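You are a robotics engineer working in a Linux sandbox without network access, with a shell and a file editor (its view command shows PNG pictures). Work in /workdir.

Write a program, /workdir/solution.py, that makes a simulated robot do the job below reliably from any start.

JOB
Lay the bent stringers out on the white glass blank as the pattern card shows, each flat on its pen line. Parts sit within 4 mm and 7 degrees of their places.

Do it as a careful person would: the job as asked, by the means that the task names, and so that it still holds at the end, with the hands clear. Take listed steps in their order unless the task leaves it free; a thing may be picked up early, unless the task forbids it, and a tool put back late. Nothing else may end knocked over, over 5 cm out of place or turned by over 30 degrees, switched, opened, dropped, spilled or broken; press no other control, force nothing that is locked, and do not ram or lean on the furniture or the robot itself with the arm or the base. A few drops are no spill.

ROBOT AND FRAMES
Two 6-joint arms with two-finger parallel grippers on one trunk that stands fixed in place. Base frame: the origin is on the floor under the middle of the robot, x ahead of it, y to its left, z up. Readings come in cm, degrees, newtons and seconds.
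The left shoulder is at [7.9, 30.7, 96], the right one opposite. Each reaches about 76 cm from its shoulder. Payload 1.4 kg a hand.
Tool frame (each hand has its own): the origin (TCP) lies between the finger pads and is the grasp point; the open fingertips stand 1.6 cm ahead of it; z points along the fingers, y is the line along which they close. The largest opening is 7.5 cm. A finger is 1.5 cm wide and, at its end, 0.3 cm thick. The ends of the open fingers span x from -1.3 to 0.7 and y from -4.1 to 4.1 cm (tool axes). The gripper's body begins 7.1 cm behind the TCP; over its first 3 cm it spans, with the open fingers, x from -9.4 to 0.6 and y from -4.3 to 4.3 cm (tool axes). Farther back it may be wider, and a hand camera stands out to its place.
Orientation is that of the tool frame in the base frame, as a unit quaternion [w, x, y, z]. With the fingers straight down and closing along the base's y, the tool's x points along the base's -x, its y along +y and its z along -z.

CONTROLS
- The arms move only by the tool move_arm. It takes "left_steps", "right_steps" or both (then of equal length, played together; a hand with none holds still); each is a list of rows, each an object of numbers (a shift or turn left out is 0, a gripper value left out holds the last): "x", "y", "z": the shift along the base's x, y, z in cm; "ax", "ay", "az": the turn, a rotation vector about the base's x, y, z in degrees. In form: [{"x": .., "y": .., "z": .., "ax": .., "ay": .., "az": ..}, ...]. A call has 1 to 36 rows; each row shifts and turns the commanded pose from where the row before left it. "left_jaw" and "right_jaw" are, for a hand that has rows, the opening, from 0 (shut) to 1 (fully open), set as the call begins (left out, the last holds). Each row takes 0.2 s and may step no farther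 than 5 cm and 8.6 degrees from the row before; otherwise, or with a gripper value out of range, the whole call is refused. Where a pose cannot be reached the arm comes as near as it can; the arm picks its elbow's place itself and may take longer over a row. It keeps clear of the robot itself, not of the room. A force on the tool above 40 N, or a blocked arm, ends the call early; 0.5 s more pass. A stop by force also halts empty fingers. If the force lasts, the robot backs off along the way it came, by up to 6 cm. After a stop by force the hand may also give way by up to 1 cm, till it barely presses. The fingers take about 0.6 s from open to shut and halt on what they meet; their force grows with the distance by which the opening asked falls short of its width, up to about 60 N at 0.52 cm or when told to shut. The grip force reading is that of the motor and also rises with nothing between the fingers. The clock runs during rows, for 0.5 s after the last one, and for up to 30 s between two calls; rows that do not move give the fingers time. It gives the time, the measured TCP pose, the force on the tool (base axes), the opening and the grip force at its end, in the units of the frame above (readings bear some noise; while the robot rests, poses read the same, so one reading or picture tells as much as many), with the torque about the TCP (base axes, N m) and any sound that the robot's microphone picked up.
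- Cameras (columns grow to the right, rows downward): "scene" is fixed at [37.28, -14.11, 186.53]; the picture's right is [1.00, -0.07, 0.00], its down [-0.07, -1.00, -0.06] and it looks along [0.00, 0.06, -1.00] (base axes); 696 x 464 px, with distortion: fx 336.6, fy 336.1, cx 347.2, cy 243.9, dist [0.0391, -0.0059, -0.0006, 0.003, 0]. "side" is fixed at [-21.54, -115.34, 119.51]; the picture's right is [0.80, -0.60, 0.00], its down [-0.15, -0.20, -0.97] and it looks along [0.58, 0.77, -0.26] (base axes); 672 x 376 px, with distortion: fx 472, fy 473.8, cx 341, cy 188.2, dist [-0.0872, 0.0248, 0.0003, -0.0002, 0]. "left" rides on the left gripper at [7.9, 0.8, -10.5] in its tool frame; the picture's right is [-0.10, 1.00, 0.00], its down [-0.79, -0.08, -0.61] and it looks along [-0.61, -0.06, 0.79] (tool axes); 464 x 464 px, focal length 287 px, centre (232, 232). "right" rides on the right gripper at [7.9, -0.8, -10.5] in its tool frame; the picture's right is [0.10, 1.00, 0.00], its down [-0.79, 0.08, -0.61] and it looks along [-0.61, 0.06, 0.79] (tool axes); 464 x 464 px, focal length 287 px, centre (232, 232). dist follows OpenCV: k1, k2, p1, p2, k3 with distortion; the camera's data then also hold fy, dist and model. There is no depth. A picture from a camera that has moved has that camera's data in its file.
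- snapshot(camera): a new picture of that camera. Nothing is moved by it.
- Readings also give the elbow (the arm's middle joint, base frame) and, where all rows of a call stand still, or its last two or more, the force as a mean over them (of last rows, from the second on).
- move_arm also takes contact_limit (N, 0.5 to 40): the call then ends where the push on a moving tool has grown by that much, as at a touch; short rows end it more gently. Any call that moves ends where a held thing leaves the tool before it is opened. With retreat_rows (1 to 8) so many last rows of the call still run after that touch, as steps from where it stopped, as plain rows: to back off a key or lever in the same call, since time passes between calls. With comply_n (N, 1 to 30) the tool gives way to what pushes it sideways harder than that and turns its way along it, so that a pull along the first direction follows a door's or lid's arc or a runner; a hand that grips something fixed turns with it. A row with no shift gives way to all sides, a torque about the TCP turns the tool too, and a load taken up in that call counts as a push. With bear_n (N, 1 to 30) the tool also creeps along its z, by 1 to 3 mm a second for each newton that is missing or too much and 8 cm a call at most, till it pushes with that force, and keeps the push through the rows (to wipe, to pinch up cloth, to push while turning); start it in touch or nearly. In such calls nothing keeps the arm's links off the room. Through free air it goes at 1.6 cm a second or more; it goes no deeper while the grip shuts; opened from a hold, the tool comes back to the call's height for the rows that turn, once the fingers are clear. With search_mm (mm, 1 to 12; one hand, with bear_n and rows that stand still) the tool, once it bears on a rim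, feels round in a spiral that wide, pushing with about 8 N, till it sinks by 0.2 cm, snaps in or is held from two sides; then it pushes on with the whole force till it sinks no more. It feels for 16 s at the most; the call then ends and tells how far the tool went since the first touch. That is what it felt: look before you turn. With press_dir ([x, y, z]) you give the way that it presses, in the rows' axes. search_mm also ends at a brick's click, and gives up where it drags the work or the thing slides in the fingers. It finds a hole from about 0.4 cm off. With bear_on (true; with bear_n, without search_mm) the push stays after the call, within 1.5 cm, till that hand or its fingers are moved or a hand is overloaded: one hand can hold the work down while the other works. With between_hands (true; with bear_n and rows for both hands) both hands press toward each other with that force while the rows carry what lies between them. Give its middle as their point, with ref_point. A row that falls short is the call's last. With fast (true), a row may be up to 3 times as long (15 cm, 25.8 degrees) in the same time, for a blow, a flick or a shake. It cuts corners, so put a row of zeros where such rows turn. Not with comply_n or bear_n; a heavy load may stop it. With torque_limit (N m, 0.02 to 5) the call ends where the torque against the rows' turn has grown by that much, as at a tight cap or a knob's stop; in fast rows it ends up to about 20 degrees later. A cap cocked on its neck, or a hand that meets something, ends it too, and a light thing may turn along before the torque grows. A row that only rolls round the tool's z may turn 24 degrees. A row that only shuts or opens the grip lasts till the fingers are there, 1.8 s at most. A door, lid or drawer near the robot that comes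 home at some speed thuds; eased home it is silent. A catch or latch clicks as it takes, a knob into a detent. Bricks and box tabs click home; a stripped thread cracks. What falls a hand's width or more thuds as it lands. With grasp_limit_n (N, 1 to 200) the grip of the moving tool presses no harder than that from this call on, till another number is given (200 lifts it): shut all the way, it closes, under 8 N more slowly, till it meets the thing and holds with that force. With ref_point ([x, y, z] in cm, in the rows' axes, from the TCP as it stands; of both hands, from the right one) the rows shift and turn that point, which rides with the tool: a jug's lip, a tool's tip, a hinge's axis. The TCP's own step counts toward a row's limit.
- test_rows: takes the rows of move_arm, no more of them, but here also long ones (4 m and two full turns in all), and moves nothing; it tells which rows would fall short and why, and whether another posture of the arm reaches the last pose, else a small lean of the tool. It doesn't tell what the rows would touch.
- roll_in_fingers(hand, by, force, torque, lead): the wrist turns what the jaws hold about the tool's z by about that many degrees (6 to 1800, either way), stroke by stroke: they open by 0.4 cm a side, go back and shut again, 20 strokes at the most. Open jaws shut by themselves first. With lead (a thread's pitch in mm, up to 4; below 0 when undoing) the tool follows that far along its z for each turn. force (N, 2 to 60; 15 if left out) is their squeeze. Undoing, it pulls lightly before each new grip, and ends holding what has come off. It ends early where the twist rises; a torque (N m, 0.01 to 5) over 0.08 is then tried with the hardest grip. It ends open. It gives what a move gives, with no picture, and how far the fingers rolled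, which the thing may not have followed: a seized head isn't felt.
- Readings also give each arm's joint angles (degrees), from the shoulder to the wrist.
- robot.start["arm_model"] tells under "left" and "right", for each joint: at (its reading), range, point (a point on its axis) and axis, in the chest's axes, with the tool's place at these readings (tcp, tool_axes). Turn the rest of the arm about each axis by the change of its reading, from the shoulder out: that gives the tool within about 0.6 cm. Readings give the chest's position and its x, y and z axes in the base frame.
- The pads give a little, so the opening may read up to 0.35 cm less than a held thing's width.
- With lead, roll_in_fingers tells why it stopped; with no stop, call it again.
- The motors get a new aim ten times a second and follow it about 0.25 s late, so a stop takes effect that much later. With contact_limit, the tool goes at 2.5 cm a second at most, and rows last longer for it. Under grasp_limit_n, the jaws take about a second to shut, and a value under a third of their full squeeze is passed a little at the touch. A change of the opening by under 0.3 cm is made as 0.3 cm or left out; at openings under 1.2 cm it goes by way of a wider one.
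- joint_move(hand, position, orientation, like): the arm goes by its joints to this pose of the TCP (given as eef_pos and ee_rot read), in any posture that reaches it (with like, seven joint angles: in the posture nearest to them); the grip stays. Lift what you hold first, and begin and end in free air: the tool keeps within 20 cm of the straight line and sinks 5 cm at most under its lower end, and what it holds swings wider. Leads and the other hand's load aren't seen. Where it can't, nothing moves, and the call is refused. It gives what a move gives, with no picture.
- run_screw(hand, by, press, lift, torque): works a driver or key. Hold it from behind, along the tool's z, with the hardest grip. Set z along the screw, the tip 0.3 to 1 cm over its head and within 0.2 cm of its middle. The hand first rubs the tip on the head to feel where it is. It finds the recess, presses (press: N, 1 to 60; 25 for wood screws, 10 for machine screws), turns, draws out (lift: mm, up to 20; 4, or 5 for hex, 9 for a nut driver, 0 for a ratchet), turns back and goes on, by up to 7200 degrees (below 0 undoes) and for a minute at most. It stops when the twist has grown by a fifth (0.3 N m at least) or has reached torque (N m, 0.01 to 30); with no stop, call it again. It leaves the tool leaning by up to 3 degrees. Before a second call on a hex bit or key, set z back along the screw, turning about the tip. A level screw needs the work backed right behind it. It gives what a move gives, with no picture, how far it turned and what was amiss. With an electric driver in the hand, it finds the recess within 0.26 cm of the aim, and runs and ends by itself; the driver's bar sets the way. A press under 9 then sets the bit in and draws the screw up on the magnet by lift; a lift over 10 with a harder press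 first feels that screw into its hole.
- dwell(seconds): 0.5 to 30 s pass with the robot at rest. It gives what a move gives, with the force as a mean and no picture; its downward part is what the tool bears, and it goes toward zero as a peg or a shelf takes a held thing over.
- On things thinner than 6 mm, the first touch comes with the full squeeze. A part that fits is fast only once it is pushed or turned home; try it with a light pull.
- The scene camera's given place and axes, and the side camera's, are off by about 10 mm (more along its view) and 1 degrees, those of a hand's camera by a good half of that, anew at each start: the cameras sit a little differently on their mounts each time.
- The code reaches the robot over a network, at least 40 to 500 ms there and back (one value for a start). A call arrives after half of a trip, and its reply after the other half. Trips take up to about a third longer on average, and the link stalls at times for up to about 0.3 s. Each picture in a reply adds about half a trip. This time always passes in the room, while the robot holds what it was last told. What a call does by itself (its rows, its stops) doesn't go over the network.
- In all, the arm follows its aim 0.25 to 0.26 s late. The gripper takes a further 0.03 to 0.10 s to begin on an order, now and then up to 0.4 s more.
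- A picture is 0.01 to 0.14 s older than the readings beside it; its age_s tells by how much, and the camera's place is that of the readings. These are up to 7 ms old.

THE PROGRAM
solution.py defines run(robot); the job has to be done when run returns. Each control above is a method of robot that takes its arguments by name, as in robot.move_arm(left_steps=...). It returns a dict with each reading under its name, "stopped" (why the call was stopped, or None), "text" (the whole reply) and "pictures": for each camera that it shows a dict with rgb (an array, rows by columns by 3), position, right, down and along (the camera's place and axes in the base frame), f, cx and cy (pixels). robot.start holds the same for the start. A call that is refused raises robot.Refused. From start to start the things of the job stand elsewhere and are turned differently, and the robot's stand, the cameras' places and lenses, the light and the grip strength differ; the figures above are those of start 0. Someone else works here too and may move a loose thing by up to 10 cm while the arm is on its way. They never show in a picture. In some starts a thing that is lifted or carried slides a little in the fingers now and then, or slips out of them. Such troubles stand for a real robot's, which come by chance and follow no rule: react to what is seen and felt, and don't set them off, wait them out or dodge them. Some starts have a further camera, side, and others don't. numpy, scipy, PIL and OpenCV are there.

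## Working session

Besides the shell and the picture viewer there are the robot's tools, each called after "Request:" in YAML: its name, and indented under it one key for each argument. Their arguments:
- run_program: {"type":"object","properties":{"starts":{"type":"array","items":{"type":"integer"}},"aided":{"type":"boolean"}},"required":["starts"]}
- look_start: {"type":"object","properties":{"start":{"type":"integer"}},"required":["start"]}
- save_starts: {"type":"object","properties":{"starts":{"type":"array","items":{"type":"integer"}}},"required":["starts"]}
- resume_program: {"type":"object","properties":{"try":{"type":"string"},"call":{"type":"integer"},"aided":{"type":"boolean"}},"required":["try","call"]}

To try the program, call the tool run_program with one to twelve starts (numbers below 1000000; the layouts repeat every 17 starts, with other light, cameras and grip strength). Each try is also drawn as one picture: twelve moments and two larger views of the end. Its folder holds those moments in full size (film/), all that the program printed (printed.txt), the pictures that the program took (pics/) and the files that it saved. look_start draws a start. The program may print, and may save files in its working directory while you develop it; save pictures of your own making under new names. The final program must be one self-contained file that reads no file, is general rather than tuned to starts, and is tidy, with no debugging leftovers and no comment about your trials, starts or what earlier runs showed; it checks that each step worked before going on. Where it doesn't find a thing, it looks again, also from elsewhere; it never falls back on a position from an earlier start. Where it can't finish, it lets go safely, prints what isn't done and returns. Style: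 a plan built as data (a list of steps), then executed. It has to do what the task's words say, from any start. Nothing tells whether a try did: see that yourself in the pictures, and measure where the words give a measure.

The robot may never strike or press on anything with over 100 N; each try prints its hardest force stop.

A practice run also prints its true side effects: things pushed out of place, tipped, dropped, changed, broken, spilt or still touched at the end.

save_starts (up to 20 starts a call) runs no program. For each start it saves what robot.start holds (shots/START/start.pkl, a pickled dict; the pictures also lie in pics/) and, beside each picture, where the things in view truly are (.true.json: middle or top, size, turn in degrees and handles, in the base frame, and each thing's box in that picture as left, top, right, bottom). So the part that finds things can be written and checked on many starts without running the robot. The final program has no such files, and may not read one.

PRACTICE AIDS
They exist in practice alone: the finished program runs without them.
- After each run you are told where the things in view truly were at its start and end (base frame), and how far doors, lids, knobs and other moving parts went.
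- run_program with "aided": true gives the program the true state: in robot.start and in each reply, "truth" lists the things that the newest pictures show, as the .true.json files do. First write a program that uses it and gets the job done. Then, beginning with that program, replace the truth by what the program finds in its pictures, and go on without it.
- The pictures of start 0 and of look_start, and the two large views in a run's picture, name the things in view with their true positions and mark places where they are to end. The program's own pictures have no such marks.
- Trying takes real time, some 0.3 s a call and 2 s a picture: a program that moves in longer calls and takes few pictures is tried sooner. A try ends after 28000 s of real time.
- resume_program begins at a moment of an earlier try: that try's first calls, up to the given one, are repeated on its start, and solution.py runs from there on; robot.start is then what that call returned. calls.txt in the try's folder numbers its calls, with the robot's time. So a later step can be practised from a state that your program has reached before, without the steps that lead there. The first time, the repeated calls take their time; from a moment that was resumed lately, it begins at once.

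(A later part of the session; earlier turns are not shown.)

View /workdir/runs/002_start1/pics/000_scene.png

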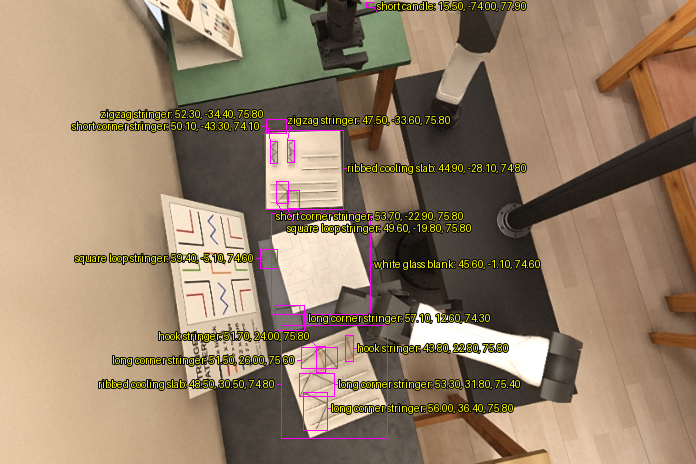

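View /workdir/runs/002_start1/pics/000_left.png

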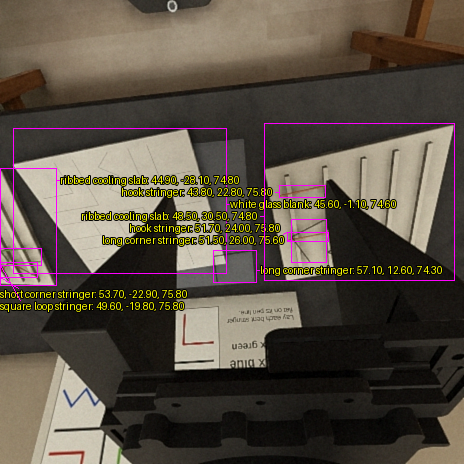

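```bash
cd /workdir; python3 -c "
import json,glob
for s in range(17):
    th={}
    for f in sorted(glob.glob(f'shots/{s}/pics/*.true.json')):
        for t in json.load(open(f))['things']:
            th[(t['name'],tuple(t['centre']))]=t
    print('== start',s)
    for k,t in th.items():
        print('  ',t['name'],t['centre'],t['size'] if 'stringer' not in t['name'] else '',t['yaw'],'tilt',t['tilt'],t['foot_top_z'],{a:b for a,b in t.items() if a not in ('name','centre','size','yaw','tilt','foot_top_z','box')} or '')
"
python3 -c "
from PIL import Image
im=Image.open('/workdir/shots/0/pics/000_scene.png').crop((310,120,520,410)).resize((840,1160),Image.LANCZOS); im.save('/tmp/a.png')
im=Image.open('/workdir/shots/0/pics/000_side.png').crop((200,110,480,310)).resize((1120,800),Image.LANCZOS); im.save('/tmp/b.png')
"
```

```text
== start 0
   white glass blank [46.6, -11.2, 74.5] [22.4, 22.4, 0.6] 168.0 tilt 0 [74.2, 74.8] 
   long corner stringer [40.3, 14.1, 75.8]  152.0 tilt 0 [75.7, 75.9] 
   long corner stringer [36.9, 15.8, 75.3]  2.0 tilt 21 [74.0, 76.7] 
   long corner stringer [65.5, 16.4, 74.1]  -91.0 tilt 0 [74.0, 74.2] 
   long corner stringer [54.9, 21.6, 75.8]  -40.0 tilt 0 [75.7, 75.9] 
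   hook stringer [41.8, 8.9, 75.8]  -85.0 tilt 0 [75.7, 75.9] 
   hook stringer [49.7, 9.5, 75.8]  -85.0 tilt 0 [75.7, 75.9] 
   short corner stringer [53.4, -39.0, 75.9]  149.0 tilt 3 [75.7, 76.1] 
   short corner stringer [50.1, -46.2, 75.1]  -160.0 tilt 4 [74.8, 75.4] 
   short corner stringer [52.3, -46.4, 75.6]  -117.0 tilt 14 [75.0, 76.3] 
   short corner stringer [56.8, -40.2, 75.8]  -62.0 tilt 0 [75.7, 75.9] 
   square loop stringer [53.8, -22.9, 74.9]  54.0 tilt 0 [74.8, 75.0] 
   square loop stringer [49.1, -37.6, 75.8]  134.0 tilt 0 [75.7, 75.9] 
   zigzag stringer [49.4, -50.0, 75.8]  -107.0 tilt 0 [75.7, 75.9] 
   zigzag stringer [53.9, -51.4, 75.8]  -107.0 tilt 0 [75.7, 75.9] 
   matchbox [43.0, 55.0, 74.9] [5.6, 3.8, 1.8] -20.0 tilt 0 [74.0, 75.8] 
== start 1
   white glass blank [45.6, -1.1, 74.6] [22.4, 22.4, 0.6] 5.0 tilt 1 [74.2, 75.0] 
   long corner stringer [53.3, 31.8, 75.4]  53.0 tilt 7 [74.9, 76.0] 
   long corner stringer [57.1, 12.6, 74.3]  -3.0 tilt 10 [73.4, 75.3] 
   long corner stringer [51.5, 26.0, 75.6]  28.0 tilt 6 [75.0, 76.2] 
   long corner stringer [56.0, 36.4, 75.8]  -36.0 tilt 0 [75.7, 75.9] 
   hook stringer [43.8, 22.8, 75.8]  -81.0 tilt 0 [75.7, 75.9] 
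   hook stringer [51.7, 24.0, 75.8]  -81.0 tilt 0 [75.7, 75.9] 
   short corner stringer [50.1, -43.3, 74.1]  -171.0 tilt 0 [74.0, 74.2] 
   short corner stringer [53.7, -22.9, 75.8]  -55.0 tilt 0 [75.7, 75.9] 
   square loop stringer [59.4, -5.1, 74.6]  48.0 tilt 8 [74.1, 75.1] 
   square loop stringer [49.6, -19.8, 75.8]  86.0 tilt 4 [75.5, 76.1] 
   zigzag stringer [47.5, -33.6, 75.8]  -100.0 tilt 0 [75.7, 75.9] 
   zigzag stringer [52.3, -34.4, 75.8]  -100.0 tilt 0 [75.7, 75.9] 
   ribbed cooling slab [48.5, 30.5, 74.8] [22.4, 21.6, 1.7] -81.0 tilt 0 [74.0, 75.7] 
   ribbed cooling slab [44.9, -28.1, 74.8] [22.4, 21.6, 1.7] -100.0 tilt 0 [74.0, 75.7] 
   short candle [15.5, -74.0, 77.9] [1.8, 1.7, 7.8] -90.0 tilt 0 [74.0, 81.8] 
== start 2
   white glass blank [49.2, 0.0, 74.6] [22.4, 22.4, 0.6] -5.0 tilt 1 [74.2, 75.1] 
   long corner stringer [56.7, 32.3, 75.8]  177.0 tilt 0 [75.7, 75.9] 
   long corner stringer [53.4, 39.4, 75.0]  134.0 tilt 13 [74.0, 76.1] 
   long corner stringer [59.0, 30.5, 75.8]  -52.0 tilt 0 [75.7, 75.9] 
   hook stringer [43.6, 20.6, 75.8]  -97.0 tilt 0 [75.7, 75.9] 
   hook stringer [51.6, 19.7, 75.8]  -97.0 tilt 0 [75.7, 75.9] 
   short corner stringer [35.6, -24.1, 75.1]  6.0 tilt 26 [74.0, 76.2] 
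   short corner stringer [41.4, -32.2, 75.4]  -92.0 tilt 9 [75.0, 75.9] 
   short corner stringer [54.5, -27.3, 75.8]  -55.0 tilt 0 [75.7, 75.9] 
   square loop stringer [53.4, -15.1, 74.3]  -157.0 tilt 0 [74.2, 74.4] 
   square loop stringer [57.4, -14.8, 74.4]  -176.0 tilt 8 [74.0, 74.7] 
   zigzag stringer [48.4, -38.0, 75.8]  -100.0 tilt 0 [75.7, 75.9] 
   zigzag stringer [53.1, -38.8, 75.8]  -100.0 tilt 0 [75.7, 75.9] 
   ribbed cooling slab [45.8, -32.5, 74.8] [22.4, 21.6, 1.7] -100.0 tilt 0 [74.0, 75.7] 
   ribbed cooling slab [50.2, 26.8, 74.8] [22.4, 21.6, 1.7] -97.0 tilt 0 [74.0, 75.7] 
== start 3
   white glass blank [43.5, -12.5, 74.5] [22.4, 22.4, 0.6] -90.0 tilt 0 [74.2, 74.8] 
   long corner stringer [48.4, 15.4, 74.8]  38.0 tilt 16 [73.4, 76.3] 
   long corner stringer [40.9, 13.2, 76.0]  99.0 tilt 3 [75.7, 76.3] 
   long corner stringer [45.1, -15.6, 74.9]  -150.0 tilt 0 [74.8, 75.0] 
   long corner stringer [49.5, 20.0, 75.8]  -49.0 tilt 0 [75.7, 75.9] 
   hook stringer [34.6, 9.4, 75.8]  -94.0 tilt 0 [75.7, 75.9] 
   hook stringer [42.6, 8.8, 75.8]  -94.0 tilt 0 [75.7, 75.9] 
   short corner stringer [33.6, -6.6, 74.9]  113.0 tilt 0 [74.8, 75.0] 
   short corner stringer [49.9, -10.9, 75.0]  -71.0 tilt 4 [74.8, 75.3] 
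   short corner stringer [37.3, -15.7, 74.9]  76.0 tilt 5 [74.5, 75.3] 
   short corner stringer [49.6, -32.9, 75.8]  -41.0 tilt 0 [75.7, 75.9] 
   square loop stringer [49.6, -12.0, 74.9]  136.0 tilt 0 [74.8, 75.0] 
   square loop stringer [40.6, -18.7, 74.9]  -168.0 tilt 0 [74.8, 75.0] 
   zigzag stringer [46.3, -44.8, 75.8]  -86.0 tilt 0 [75.7, 75.9] 
   zigzag stringer [51.0, -44.4, 75.8]  -86.0 tilt 0 [75.7, 75.9] 
   ribbed cooling slab [40.9, 15.9, 74.8] [22.4, 21.6, 1.7] -94.0 tilt 0 [74.0, 75.7] 
== start 4
   white glass blank [37.9, -0.6, 74.5] [22.4, 22.4, 0.6] -93.0 tilt 0 [74.2, 74.8] 
   long corner stringer [39.1, 13.1, 75.6]  -44.0 tilt 18 [74.0, 77.2] 
   long corner stringer [32.7, 23.9, 76.0]  -92.0 tilt 16 [75.0, 77.1] 
   long corner stringer [25.2, 5.5, 74.9]  -120.0 tilt 13 [74.0, 75.7] 
   long corner stringer [46.7, 32.2, 75.8]  -48.0 tilt 0 [75.7, 75.9] 
   hook stringer [32.1, 21.3, 75.8]  -93.0 tilt 0 [75.7, 75.9] 
   hook stringer [40.1, 20.9, 75.8]  -93.0 tilt 0 [75.7, 75.9] 
   short corner stringer [48.3, -30.4, 74.1]  125.0 tilt 0 [74.0, 74.2] 
   short corner stringer [30.5, -3.4, 74.9]  180.0 tilt 0 [74.8, 75.0] 
   short corner stringer [45.4, 6.2, 74.9]  -126.0 tilt 0 [74.8, 75.0] 
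   short corner stringer [41.1, -28.3, 75.8]  -33.0 tilt 0 [75.7, 75.9] 
   square loop stringer [47.8, -13.4, 74.6]  -123.0 tilt 10 [74.1, 75.2] 
   square loop stringer [34.5, -1.0, 74.9]  87.0 tilt 0 [74.8, 75.0] 
   zigzag stringer [39.5, -40.5, 75.8]  -78.0 tilt 0 [75.7, 75.9] 
   zigzag stringer [44.2, -39.5, 75.8]  -78.0 tilt 0 [75.7, 75.9] 
   ribbed cooling slab [38.2, 27.9, 74.8] [22.4, 21.6, 1.7] -93.0 tilt 0 [74.0, 75.7] 
== start 5
   white glass blank [43.5, -2.5, 74.5] [22.4, 22.4, 0.6] -90.0 tilt 0 [74.2, 74.8] 
   long corner stringer [32.1, 21.0, 76.2]  -6.0 tilt 18 [75.0, 77.4] 
   long corner stringer [41.5, 10.8, 75.0]  170.0 tilt 2 [74.8, 75.2] 
   long corner stringer [39.6, 5.8, 74.6]  172.0 tilt 5 [74.2, 75.0] 
   long corner stringer [49.4, 28.5, 75.8]  -57.0 tilt 0 [75.7, 75.9] 
   hook stringer [33.1, 20.2, 75.8]  -102.0 tilt 0 [75.7, 75.9] 
   hook stringer [40.9, 18.5, 75.8]  -102.0 tilt 0 [75.7, 75.9] 
   short corner stringer [29.6, -11.1, 74.2]  -75.0 tilt 3 [74.0, 74.4] 
   short corner stringer [35.6, -7.6, 75.0]  -31.0 tilt 3 [74.8, 75.3] 
   short corner stringer [49.8, -26.7, 75.8]  9.0 tilt 6 [75.5, 76.2] 
   short corner stringer [49.2, -26.2, 75.8]  -38.0 tilt 0 [75.7, 75.9] 
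   square loop stringer [49.7, -8.2, 74.9]  -156.0 tilt 0 [74.8, 75.0] 
   square loop stringer [35.8, -11.5, 74.9]  6.0 tilt 0 [74.8, 75.0] 
   zigzag stringer [46.4, -38.3, 75.8]  -83.0 tilt 0 [75.7, 75.9] 
   zigzag stringer [51.2, -37.7, 75.8]  -83.0 tilt 0 [75.7, 75.9] 
   ribbed cooling slab [42.4, -33.7, 74.8] [22.4, 21.6, 1.7] -83.0 tilt 0 [74.0, 75.7] 
== start 6
   white glass blank [48.5, -2.5, 74.5] [22.4, 22.4, 0.6] -90.0 tilt 0 [74.2, 74.8] 
   long corner stringer [58.9, 36.3, 75.3]  -95.0 tilt 21 [74.0, 76.6] 
   long corner stringer [34.2, 36.6, 74.1]  -110.0 tilt 0 [74.0, 74.2] 
   long corner stringer [55.8, 33.0, 75.7]  142.0 tilt 20 [74.0, 77.5] 
   long corner stringer [54.8, 30.7, 75.8]  -49.0 tilt 0 [75.7, 75.9] 
   hook stringer [39.9, 20.2, 75.8]  -94.0 tilt 0 [75.7, 75.9] 
   hook stringer [47.8, 19.6, 75.8]  -94.0 tilt 0 [75.7, 75.9] 
   short corner stringer [45.1, -29.8, 75.7]  -88.0 tilt 15 [75.0, 76.4] 
   short corner stringer [61.3, -37.7, 74.1]  -3.0 tilt 0 [74.0, 74.2] 
   short corner stringer [33.1, -20.3, 74.1]  -118.0 tilt 0 [74.0, 74.2] 
   short corner stringer [56.4, -24.8, 75.8]  -48.0 tilt 0 [75.7, 75.9] 
   square loop stringer [61.9, -35.4, 74.1]  71.0 tilt 0 [74.0, 74.2] 
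   square loop stringer [60.3, 1.3, 74.7]  19.0 tilt 14 [74.0, 75.5] 
   zigzag stringer [51.6, -36.1, 75.8]  -93.0 tilt 0 [75.7, 75.9] 
   zigzag stringer [56.4, -36.4, 75.8]  -93.0 tilt 0 [75.7, 75.9] 
   ribbed cooling slab [46.2, 26.6, 74.8] [22.4, 21.6, 1.7] -94.0 tilt 0 [74.0, 75.7] 
== start 7
   white glass blank [43.5, -7.5, 74.5] [22.4, 22.4, 0.6] -90.0 tilt 0 [74.2, 74.8] 
   long corner stringer [52.4, 32.0, 75.2]  -62.0 tilt 14 [74.1, 76.2] 
   long corner stringer [38.5, 31.3, 75.4]  49.0 tilt 6 [74.9, 76.0] 
   long corner stringer [51.3, 10.0, 74.7]  178.0 tilt 8 [74.0, 75.5] 
   long corner stringer [52.7, 27.8, 75.8]  -55.0 tilt 0 [75.7, 75.9] 
   hook stringer [36.8, 18.8, 75.8]  -100.0 tilt 0 [75.7, 75.9] 
   hook stringer [44.6, 17.4, 75.8]  -100.0 tilt 0 [75.7, 75.9] 
   short corner stringer [48.4, -26.2, 75.7]  -175.0 tilt 2 [75.5, 75.9] 
   short corner stringer [29.7, -11.1, 74.5]  77.0 tilt 8 [74.0, 75.0] 
   short corner stringer [33.1, -17.7, 74.9]  145.0 tilt 0 [74.8, 75.0] 
   short corner stringer [49.9, -27.5, 75.8]  -41.0 tilt 0 [75.7, 75.9] 
   square loop stringer [46.5, -25.0, 75.7]  -177.0 tilt 19 [75.0, 76.4] 
   square loop stringer [34.4, -18.2, 75.0]  146.0 tilt 4 [74.8, 75.3] 
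   zigzag stringer [46.6, -39.4, 75.8]  -86.0 tilt 0 [75.7, 75.9] 
   zigzag stringer [51.4, -39.0, 75.8]  -86.0 tilt 0 [75.7, 75.9] 
   ribbed cooling slab [42.7, -34.7, 74.8] [22.4, 21.6, 1.7] -86.0 tilt 0 [74.0, 75.7] 
== start 8
   white glass blank [32.2, -12.6, 74.8] [22.4, 22.4, 0.6] -64.0 tilt 1 [74.2, 75.4] 
   long corner stringer [37.9, 6.1, 75.0]  63.0 tilt 16 [74.0, 76.1] 
   long corner stringer [37.9, 3.1, 74.7]  170.0 tilt 12 [73.6, 75.8] 
   long corner stringer [40.8, 20.7, 75.8]  -45.0 tilt 0 [75.7, 75.9] 
   hook stringer [26.7, 9.1, 75.8]  -90.0 tilt 0 [75.7, 75.9] 
   hook stringer [34.7, 9.1, 75.8]  -90.0 tilt 0 [75.7, 75.9] 
   short corner stringer [26.6, -50.1, 75.1]  -28.0 tilt 0 [75.0, 75.2] 
   short corner stringer [40.6, -40.1, 76.0]  -47.0 tilt 23 [75.0, 76.9] 
   short corner stringer [38.9, -35.8, 75.8]  -28.0 tilt 0 [75.7, 75.9] 
   square loop stringer [28.9, -52.0, 75.5]  -69.0 tilt 9 [75.0, 75.9] 
   zigzag stringer [38.2, -48.1, 75.8]  -73.0 tilt 0 [75.7, 75.9] 
   zigzag stringer [42.8, -46.7, 75.8]  -73.0 tilt 0 [75.7, 75.9] 
   ribbed cooling slab [33.4, -44.3, 74.8] [22.4, 21.6, 1.7] -73.0 tilt 0 [74.0, 75.7] 
   ribbed cooling slab [32.5, 16.0, 74.8] [22.4, 21.6, 1.7] -90.0 tilt 0 [74.0, 75.7] 
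   pattern card [56.7, -12.5, 88.3] [42.0, 14.5, 28.7] -90.0 tilt 0 [74.0, 102.7] 
== start 9
   white glass blank [38.9, -17.0, 74.6] [22.4, 22.4, 0.6] 1.0 tilt 1 [74.2, 75.1] 
   long corner stringer [55.8, 21.1, 74.9]  -33.0 tilt 14 [74.0, 75.9] 
   long corner stringer [45.9, -15.8, 75.1]  -74.0 tilt 179 [74.9, 75.3] 
   long corner stringer [50.6, 18.5, 75.8]  -56.0 tilt 0 [75.7, 75.9] 
   hook stringer [34.4, 10.0, 75.8]  -101.0 tilt 0 [75.7, 75.9] 
   hook stringer [42.3, 8.4, 75.8]  -101.0 tilt 0 [75.7, 75.9] 
   short corner stringer [51.9, -15.1, 74.3]  60.0 tilt 0 [74.2, 74.4] 
   short corner stringer [52.7, -12.4, 74.3]  5.0 tilt 180 [74.2, 74.4] 
   short corner stringer [47.0, -3.7, 74.3]  26.0 tilt 0 [74.2, 74.4] 
   short corner stringer [53.0, -36.7, 75.8]  -43.0 tilt 0 [75.7, 75.9] 
   square loop stringer [33.5, -32.6, 74.6]  -149.0 tilt 21 [74.0, 75.3] 
   square loop stringer [41.8, -31.3, 74.8]  127.0 tilt 15 [74.0, 75.6] 
   zigzag stringer [49.1, -48.4, 75.8]  -88.0 tilt 0 [75.7, 75.9] 
   zigzag stringer [53.9, -48.3, 75.8]  -88.0 tilt 0 [75.7, 75.9] 
   matchbox [38.0, 55.0, 74.9] [5.6, 3.8, 1.8] -20.0 tilt 0 [74.0, 75.8] 
   yellow pane [29.0, 67.5, 80.2] [5.8, 0.6, 10.0] -180.0 tilt 0 [75.2, 85.2] 
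== start 10
   white glass blank [42.8, -11.5, 74.7] [22.4, 22.4, 0.6] -18.0 tilt 1 [74.1, 75.2] 
   long corner stringer [47.2, 2.3, 74.2]  2.0 tilt 2 [74.0, 74.5] 
   long corner stringer [46.3, -5.4, 75.2]  151.0 tilt 1 [75.0, 75.3] 
   long corner stringer [37.9, 6.4, 74.1]  40.0 tilt 0 [74.0, 74.2] 
   long corner stringer [53.2, 21.9, 75.8]  -47.0 tilt 0 [75.7, 75.9] 
   hook stringer [38.8, 10.7, 75.8]  -91.0 tilt 0 [75.7, 75.9] 
   hook stringer [46.8, 10.5, 75.8]  -91.0 tilt 0 [75.7, 75.9] 
   short corner stringer [52.8, -57.1, 74.1]  -108.0 tilt 0 [74.0, 74.2] 
   short corner stringer [39.6, -29.0, 74.9]  119.0 tilt 23 [74.0, 75.9] 
   short corner stringer [34.3, -22.6, 74.2]  11.0 tilt 4 [74.0, 74.5] 
   short corner stringer [51.1, -33.2, 75.8]  -47.0 tilt 0 [75.7, 75.9] 
   square loop stringer [31.6, -49.9, 74.6]  -140.0 tilt 21 [73.6, 75.7] 
   zigzag stringer [46.6, -44.7, 75.8]  -92.0 tilt 0 [75.7, 75.9] 
   zigzag stringer [51.4, -44.8, 75.8]  -92.0 tilt 0 [75.7, 75.9] 
   ribbed cooling slab [43.2, -39.6, 74.8] [22.4, 21.6, 1.7] -92.0 tilt 0 [74.0, 75.7] 
   ribbed cooling slab [44.7, 17.4, 74.8] [22.4, 21.6, 1.7] -92.0 tilt 0 [74.0, 75.7] 
== start 11
   white glass blank [47.6, -5.9, 74.5] [22.4, 22.4, 0.6] 174.0 tilt 0 [74.2, 74.8] 
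   long corner stringer [41.4, 7.8, 75.0]  76.0 tilt 2 [74.8, 75.2] 
   long corner stringer [57.9, 32.1, 75.1]  2.0 tilt 15 [74.0, 76.2] 
   long corner stringer [55.4, 33.7, 74.6]  111.0 tilt 8 [74.0, 75.2] 
   long corner stringer [60.0, 24.4, 75.8]  -47.0 tilt 0 [75.7, 75.9] 
   hook stringer [45.4, 13.4, 75.8]  -92.0 tilt 0 [75.7, 75.9] 
   hook stringer [53.4, 13.1, 75.8]  -92.0 tilt 0 [75.7, 75.9] 
   short corner stringer [32.9, -38.9, 74.1]  -103.0 tilt 0 [74.0, 74.2] 
   short corner stringer [54.8, -10.6, 74.9]  -46.0 tilt 0 [74.8, 75.0] 
   short corner stringer [59.1, -26.2, 74.1]  -161.0 tilt 0 [74.0, 74.2] 
   short corner stringer [57.6, -31.4, 75.8]  -49.0 tilt 0 [75.7, 75.9] 
   square loop stringer [51.5, -10.8, 75.0]  107.0 tilt 4 [74.8, 75.2] 
   square loop stringer [50.2, -45.2, 75.5]  -97.0 tilt 19 [75.0, 76.1] 
   zigzag stringer [52.6, -42.7, 75.8]  -94.0 tilt 0 [75.7, 75.9] 
   zigzag stringer [57.4, -43.0, 75.8]  -94.0 tilt 0 [75.7, 75.9] 
   matchbox [43.0, 60.0, 74.9] [5.6, 3.8, 1.8] -20.0 tilt 0 [74.0, 75.8] 
== start 12
   white glass blank [38.6, -12.3, 74.5] [22.4, 22.4, 0.6] 92.0 tilt 0 [74.2, 74.8] 
   long corner stringer [33.2, -1.6, 74.9]  -133.0 tilt 8 [74.2, 75.7] 
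   long corner stringer [46.2, 34.4, 74.9]  10.0 tilt 16 [73.5, 76.4] 
   long corner stringer [34.2, 2.7, 74.6]  101.0 tilt 5 [74.2, 75.0] 
   long corner stringer [47.2, 26.3, 75.8]  -67.0 tilt 0 [75.7, 75.9] 
   hook stringer [29.7, 20.9, 75.8]  -112.0 tilt 0 [75.7, 75.9] 
   hook stringer [37.1, 17.9, 75.8]  -112.0 tilt 0 [75.7, 75.9] 
   short corner stringer [33.7, -27.7, 75.0]  -167.0 tilt 25 [74.0, 76.1] 
   short corner stringer [32.6, -11.2, 74.9]  41.0 tilt 0 [74.8, 75.0] 
   short corner stringer [49.1, -14.3, 74.9]  -23.0 tilt 0 [74.8, 75.0] 
   short corner stringer [41.9, -31.8, 75.8]  -44.0 tilt 0 [75.7, 75.9] 
   square loop stringer [36.7, -48.2, 75.6]  123.0 tilt 17 [74.7, 76.5] 
   square loop stringer [33.0, -32.9, 75.8]  176.0 tilt 4 [75.5, 76.0] 
   zigzag stringer [38.0, -43.5, 75.8]  -89.0 tilt 0 [75.7, 75.9] 
   zigzag stringer [42.8, -43.4, 75.8]  -89.0 tilt 0 [75.7, 75.9] 
   ribbed cooling slab [34.3, -38.6, 74.8] [22.4, 21.6, 1.7] -89.0 tilt 0 [74.0, 75.7] 
== start 13
   white glass blank [43.5, -2.5, 74.5] [22.4, 22.4, 0.6] -90.0 tilt 0 [74.2, 74.8] 
   long corner stringer [34.8, 26.4, 75.4]  163.0 tilt 8 [74.7, 76.2] 
   long corner stringer [40.0, 36.5, 75.4]  146.0 tilt 17 [74.0, 76.9] 
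   long corner stringer [38.8, 25.3, 75.8]  132.0 tilt 0 [75.7, 75.9] 
   long corner stringer [53.6, 29.2, 75.8]  -54.0 tilt 0 [75.7, 75.9] 
   hook stringer [37.8, 20.0, 75.8]  -99.0 tilt 0 [75.7, 75.9] 
   hook stringer [45.7, 18.7, 75.8]  -99.0 tilt 0 [75.7, 75.9] 
   short corner stringer [39.4, -9.6, 74.9]  -41.0 tilt 0 [74.8, 75.0] 
   short corner stringer [31.5, -43.4, 74.1]  179.0 tilt 0 [74.0, 74.2] 
   short corner stringer [52.5, -39.8, 75.7]  53.0 tilt 11 [75.0, 76.4] 
   short corner stringer [49.6, -26.8, 75.8]  -32.0 tilt 0 [75.7, 75.9] 
   square loop stringer [36.3, -45.6, 75.1]  13.0 tilt 0 [75.0, 75.2] 
   square loop stringer [40.1, -30.0, 75.8]  165.0 tilt 0 [75.7, 75.9] 
   zigzag stringer [48.1, -39.1, 75.8]  -77.0 tilt 0 [75.7, 75.9] 
   zigzag stringer [52.8, -38.0, 75.8]  -77.0 tilt 0 [75.7, 75.9] 
   ribbed cooling slab [44.6, 25.9, 74.8] [22.4, 21.6, 1.7] -99.0 tilt 0 [74.0, 75.7] 
== start 14
   white glass blank [49.6, -2.8, 74.5] [22.4, 22.4, 0.6] -90.0 tilt 0 [74.2, 74.8] 
   long corner stringer [48.0, 22.6, 75.9]  -14.0 tilt 2 [75.7, 76.1] 
   long corner stringer [38.3, 10.3, 75.1]  -46.0 tilt 12 [74.0, 76.2] 
   long corner stringer [41.8, 5.6, 74.5]  180.0 tilt 7 [74.0, 75.0] 
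   long corner stringer [56.6, 30.4, 75.8]  -45.0 tilt 0 [75.7, 75.9] 
   hook stringer [42.6, 18.7, 75.8]  -90.0 tilt 0 [75.7, 75.9] 
   hook stringer [50.6, 18.8, 75.8]  -90.0 tilt 0 [75.7, 75.9] 
   short corner stringer [53.2, 2.4, 74.9]  20.0 tilt 0 [74.8, 75.0] 
   short corner stringer [47.1, -13.6, 74.9]  -96.0 tilt 0 [74.8, 75.0] 
   short corner stringer [36.0, 1.1, 74.2]  -58.0 tilt 4 [74.0, 74.5] 
   short corner stringer [55.1, -32.6, 75.8]  -33.0 tilt 0 [75.7, 75.9] 
   square loop stringer [60.9, -44.1, 75.1]  22.0 tilt 24 [74.0, 76.2] 
   square loop stringer [49.0, 0.5, 74.9]  -72.0 tilt 0 [74.8, 75.0] 
   zigzag stringer [53.4, -44.9, 75.8]  -78.0 tilt 0 [75.7, 75.9] 
   zigzag stringer [58.1, -43.8, 75.8]  -78.0 tilt 0 [75.7, 75.9] 
   ribbed cooling slab [48.4, 25.7, 74.8] [22.4, 21.6, 1.7] -90.0 tilt 0 [74.0, 75.7] 
== start 15
   white glass blank [28.6, -16.6, 74.5] [22.4, 22.4, 0.6] -92.0 tilt 0 [74.2, 74.8] 
   long corner stringer [43.2, -9.8, 74.8]  27.0 tilt 9 [74.2, 75.5] 
   long corner stringer [26.8, -22.1, 74.9]  -105.0 tilt 0 [74.8, 75.0] 
   long corner stringer [38.4, 21.3, 75.8]  -33.0 tilt 0 [75.7, 75.9] 
   hook stringer [27.1, 6.9, 75.8]  -78.0 tilt 0 [75.7, 75.9] 
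   hook stringer [34.9, 8.6, 75.8]  -78.0 tilt 0 [75.7, 75.9] 
   short corner stringer [23.8, -59.1, 75.1]  -131.0 tilt 0 [75.0, 75.2] 
   short corner stringer [20.8, -39.4, 74.1]  -96.0 tilt 0 [74.0, 74.2] 
   short corner stringer [44.7, -53.6, 74.1]  175.0 tilt 0 [74.0, 74.2] 
   short corner stringer [38.9, -44.7, 75.8]  -50.0 tilt 0 [75.7, 75.9] 
   square loop stringer [32.8, -22.6, 74.9]  -175.0 tilt 0 [74.8, 75.0] 
   square loop stringer [41.6, -49.0, 75.4]  -14.0 tilt 12 [74.8, 76.0] 
   zigzag stringer [33.8, -55.9, 75.8]  -95.0 tilt 0 [75.7, 75.9] 
   zigzag stringer [38.6, -56.3, 75.8]  -95.0 tilt 0 [75.7, 75.9] 
   ribbed cooling slab [30.7, -50.7, 74.8] [22.4, 21.6, 1.7] -95.0 tilt 0 [74.0, 75.7] 
   ribbed cooling slab [31.3, 14.9, 74.8] [22.4, 21.6, 1.7] -78.0 tilt 0 [74.0, 75.7] 
== start 16
   white glass blank [35.9, -8.6, 74.5] [22.4, 22.4, 0.6] 87.0 tilt 0 [74.2, 74.8] 
   long corner stringer [42.6, 11.7, 75.1]  60.0 tilt 17 [74.0, 76.2] 
   long corner stringer [24.0, -3.4, 74.5]  75.0 tilt 9 [73.7, 75.3] 
   long corner stringer [32.4, 12.7, 75.1]  -14.0 tilt 17 [74.0, 76.2] 
   long corner stringer [46.9, 26.0, 75.8]  -58.0 tilt 0 [75.7, 75.9] 
   hook stringer [30.6, 17.8, 75.8]  -103.0 tilt 0 [75.7, 75.9] 
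   hook stringer [38.4, 16.0, 75.8]  -103.0 tilt 0 [75.7, 75.9] 
   short corner stringer [35.9, -20.6, 75.1]  -10.0 tilt 20 [74.0, 76.3] 
   short corner stringer [38.1, -21.8, 74.5]  0.0 tilt 11 [74.0, 75.1] 
   short corner stringer [41.3, -49.0, 75.1]  -144.0 tilt 17 [74.0, 76.2] 
   short corner stringer [47.1, -32.4, 75.8]  -51.0 tilt 0 [75.7, 75.9] 
   square loop stringer [30.1, -26.7, 74.9]  -163.0 tilt 37 [74.0, 75.9] 
   square loop stringer [49.9, -46.4, 74.8]  -4.0 tilt 17 [74.0, 75.6] 
   zigzag stringer [41.8, -43.5, 75.8]  -96.0 tilt 0 [75.7, 75.9] 
   zigzag stringer [46.6, -44.0, 75.8]  -96.0 tilt 0 [75.7, 75.9] 
   ribbed cooling slab [37.8, 23.2, 74.8] [22.4, 21.6, 1.7] -103.0 tilt 0 [74.0, 75.7] 
```

View /tmp/a.png

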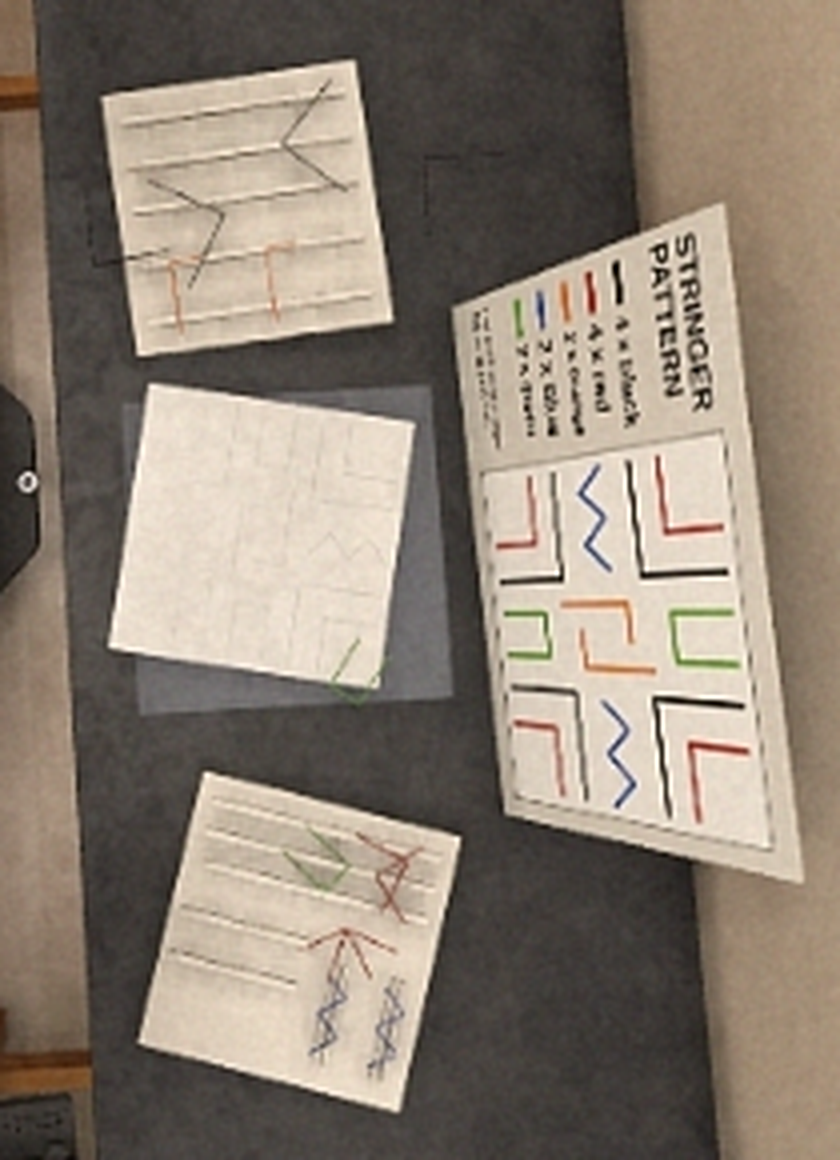

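View /tmp/b.png

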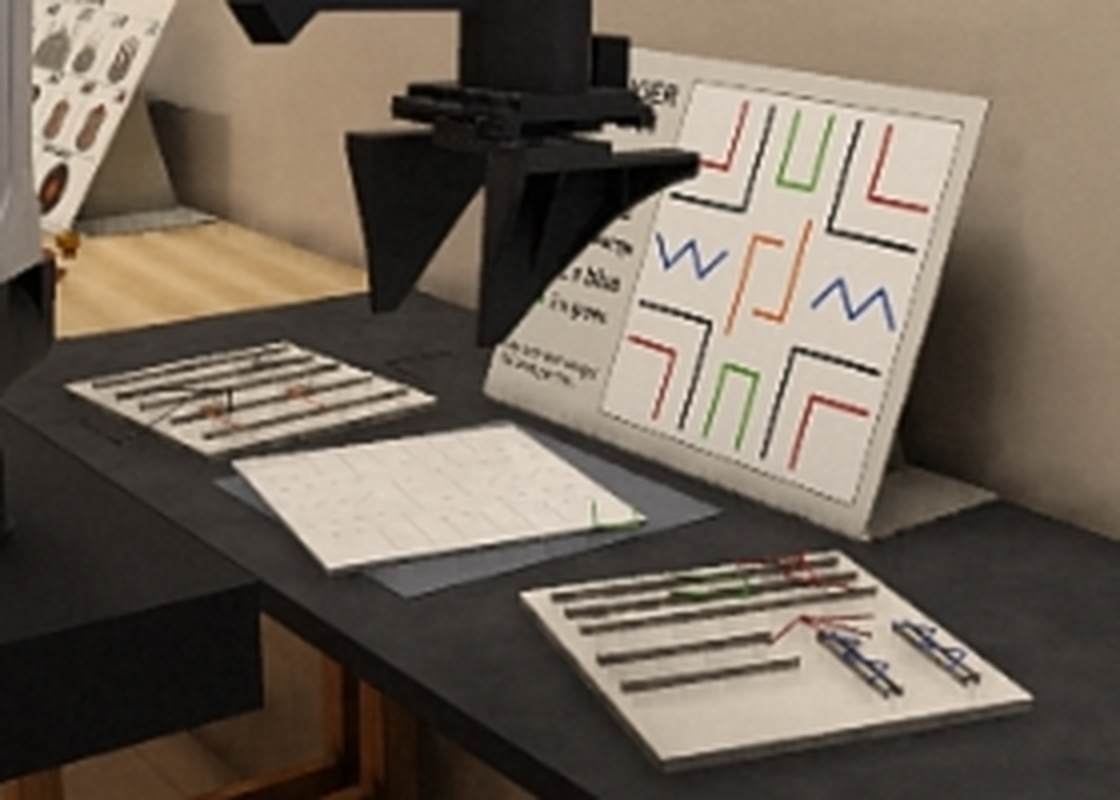

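```bash
mkdir -p /workdir/dev; cd /workdir/dev; cat > common.py <<'E'
import numpy as np, cv2, pickle, json, glob
def project(cam,P):
    P=np.asarray(P,float); d=P-np.asarray(cam['position'])
    z=d@np.asarray(cam['along']); x=d@np.asarray(cam['right'])/z; y=d@np.asarray(cam['down'])/z
    if 'dist' in cam:
        k1,k2,p1,p2,k3=cam['dist']; r=x*x+y*y; g=1+k1*r+k2*r*r+k3*r**3
        x,y=x*g+2*p1*x*y+p2*(r+2*x*x), y*g+p1*(r+2*y*y)+2*p2*x*y
    return np.stack([cam['cx']+cam['f']*x, cam['cy']+cam.get('fy',cam['f'])*y],-1)
def top(cam,x0,x1,y0,y1,z,ppc):
    xs=np.arange(x1,x0,-1/ppc); ys=np.arange(y1,y0,-1/ppc)
    X,Y=np.meshgrid(xs,ys,indexing='ij')
    uv=project(cam,np.stack([X,Y,np.full_like(X,z)],-1)).astype(np.float32)
    return cv2.remap(cam['rgb'],uv[...,0],uv[...,1],cv2.INTER_CUBIC)
def load(s): return pickle.load(open(f'/workdir/shots/{s}/start.pkl','rb'))
def truth(s):
    th={}
    for f in sorted(glob.glob(f'/workdir/shots/{s}/pics/*.true.json')):
        for t in json.load(open(f))['things']: th[(t['name'],tuple(t['centre']))]=t
    return list(th.values())
def save(p,im): cv2.imwrite(p,im[...,::-1] if im.ndim==3 else im)
E
python3 -c "
from common import *
ims=[]
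for s in range(17):
    d=load(s); b=[t for t in truth(s) if 'blank' in t['name']][0]['centre']
    im=top(d['pictures']['scene'],b[0]-22,b[0]+24,b[1]-52,b[1]+52,75,8.5)
    cv2.putText(im,str(s)+(' side' if 'side' in d['pictures'] else ''),(5,25),0,.9,(255,255,0),2); ims.append(im)
ims.append(ims[0]*0)
for k in range(3):
    a=ims[k*6:k*6+6]; save(f'/tmp/m{k}.png',np.vstack([np.hstack(a[i:i+2]) for i in (0,2,4)]))
"
```

```text
(no output)
```

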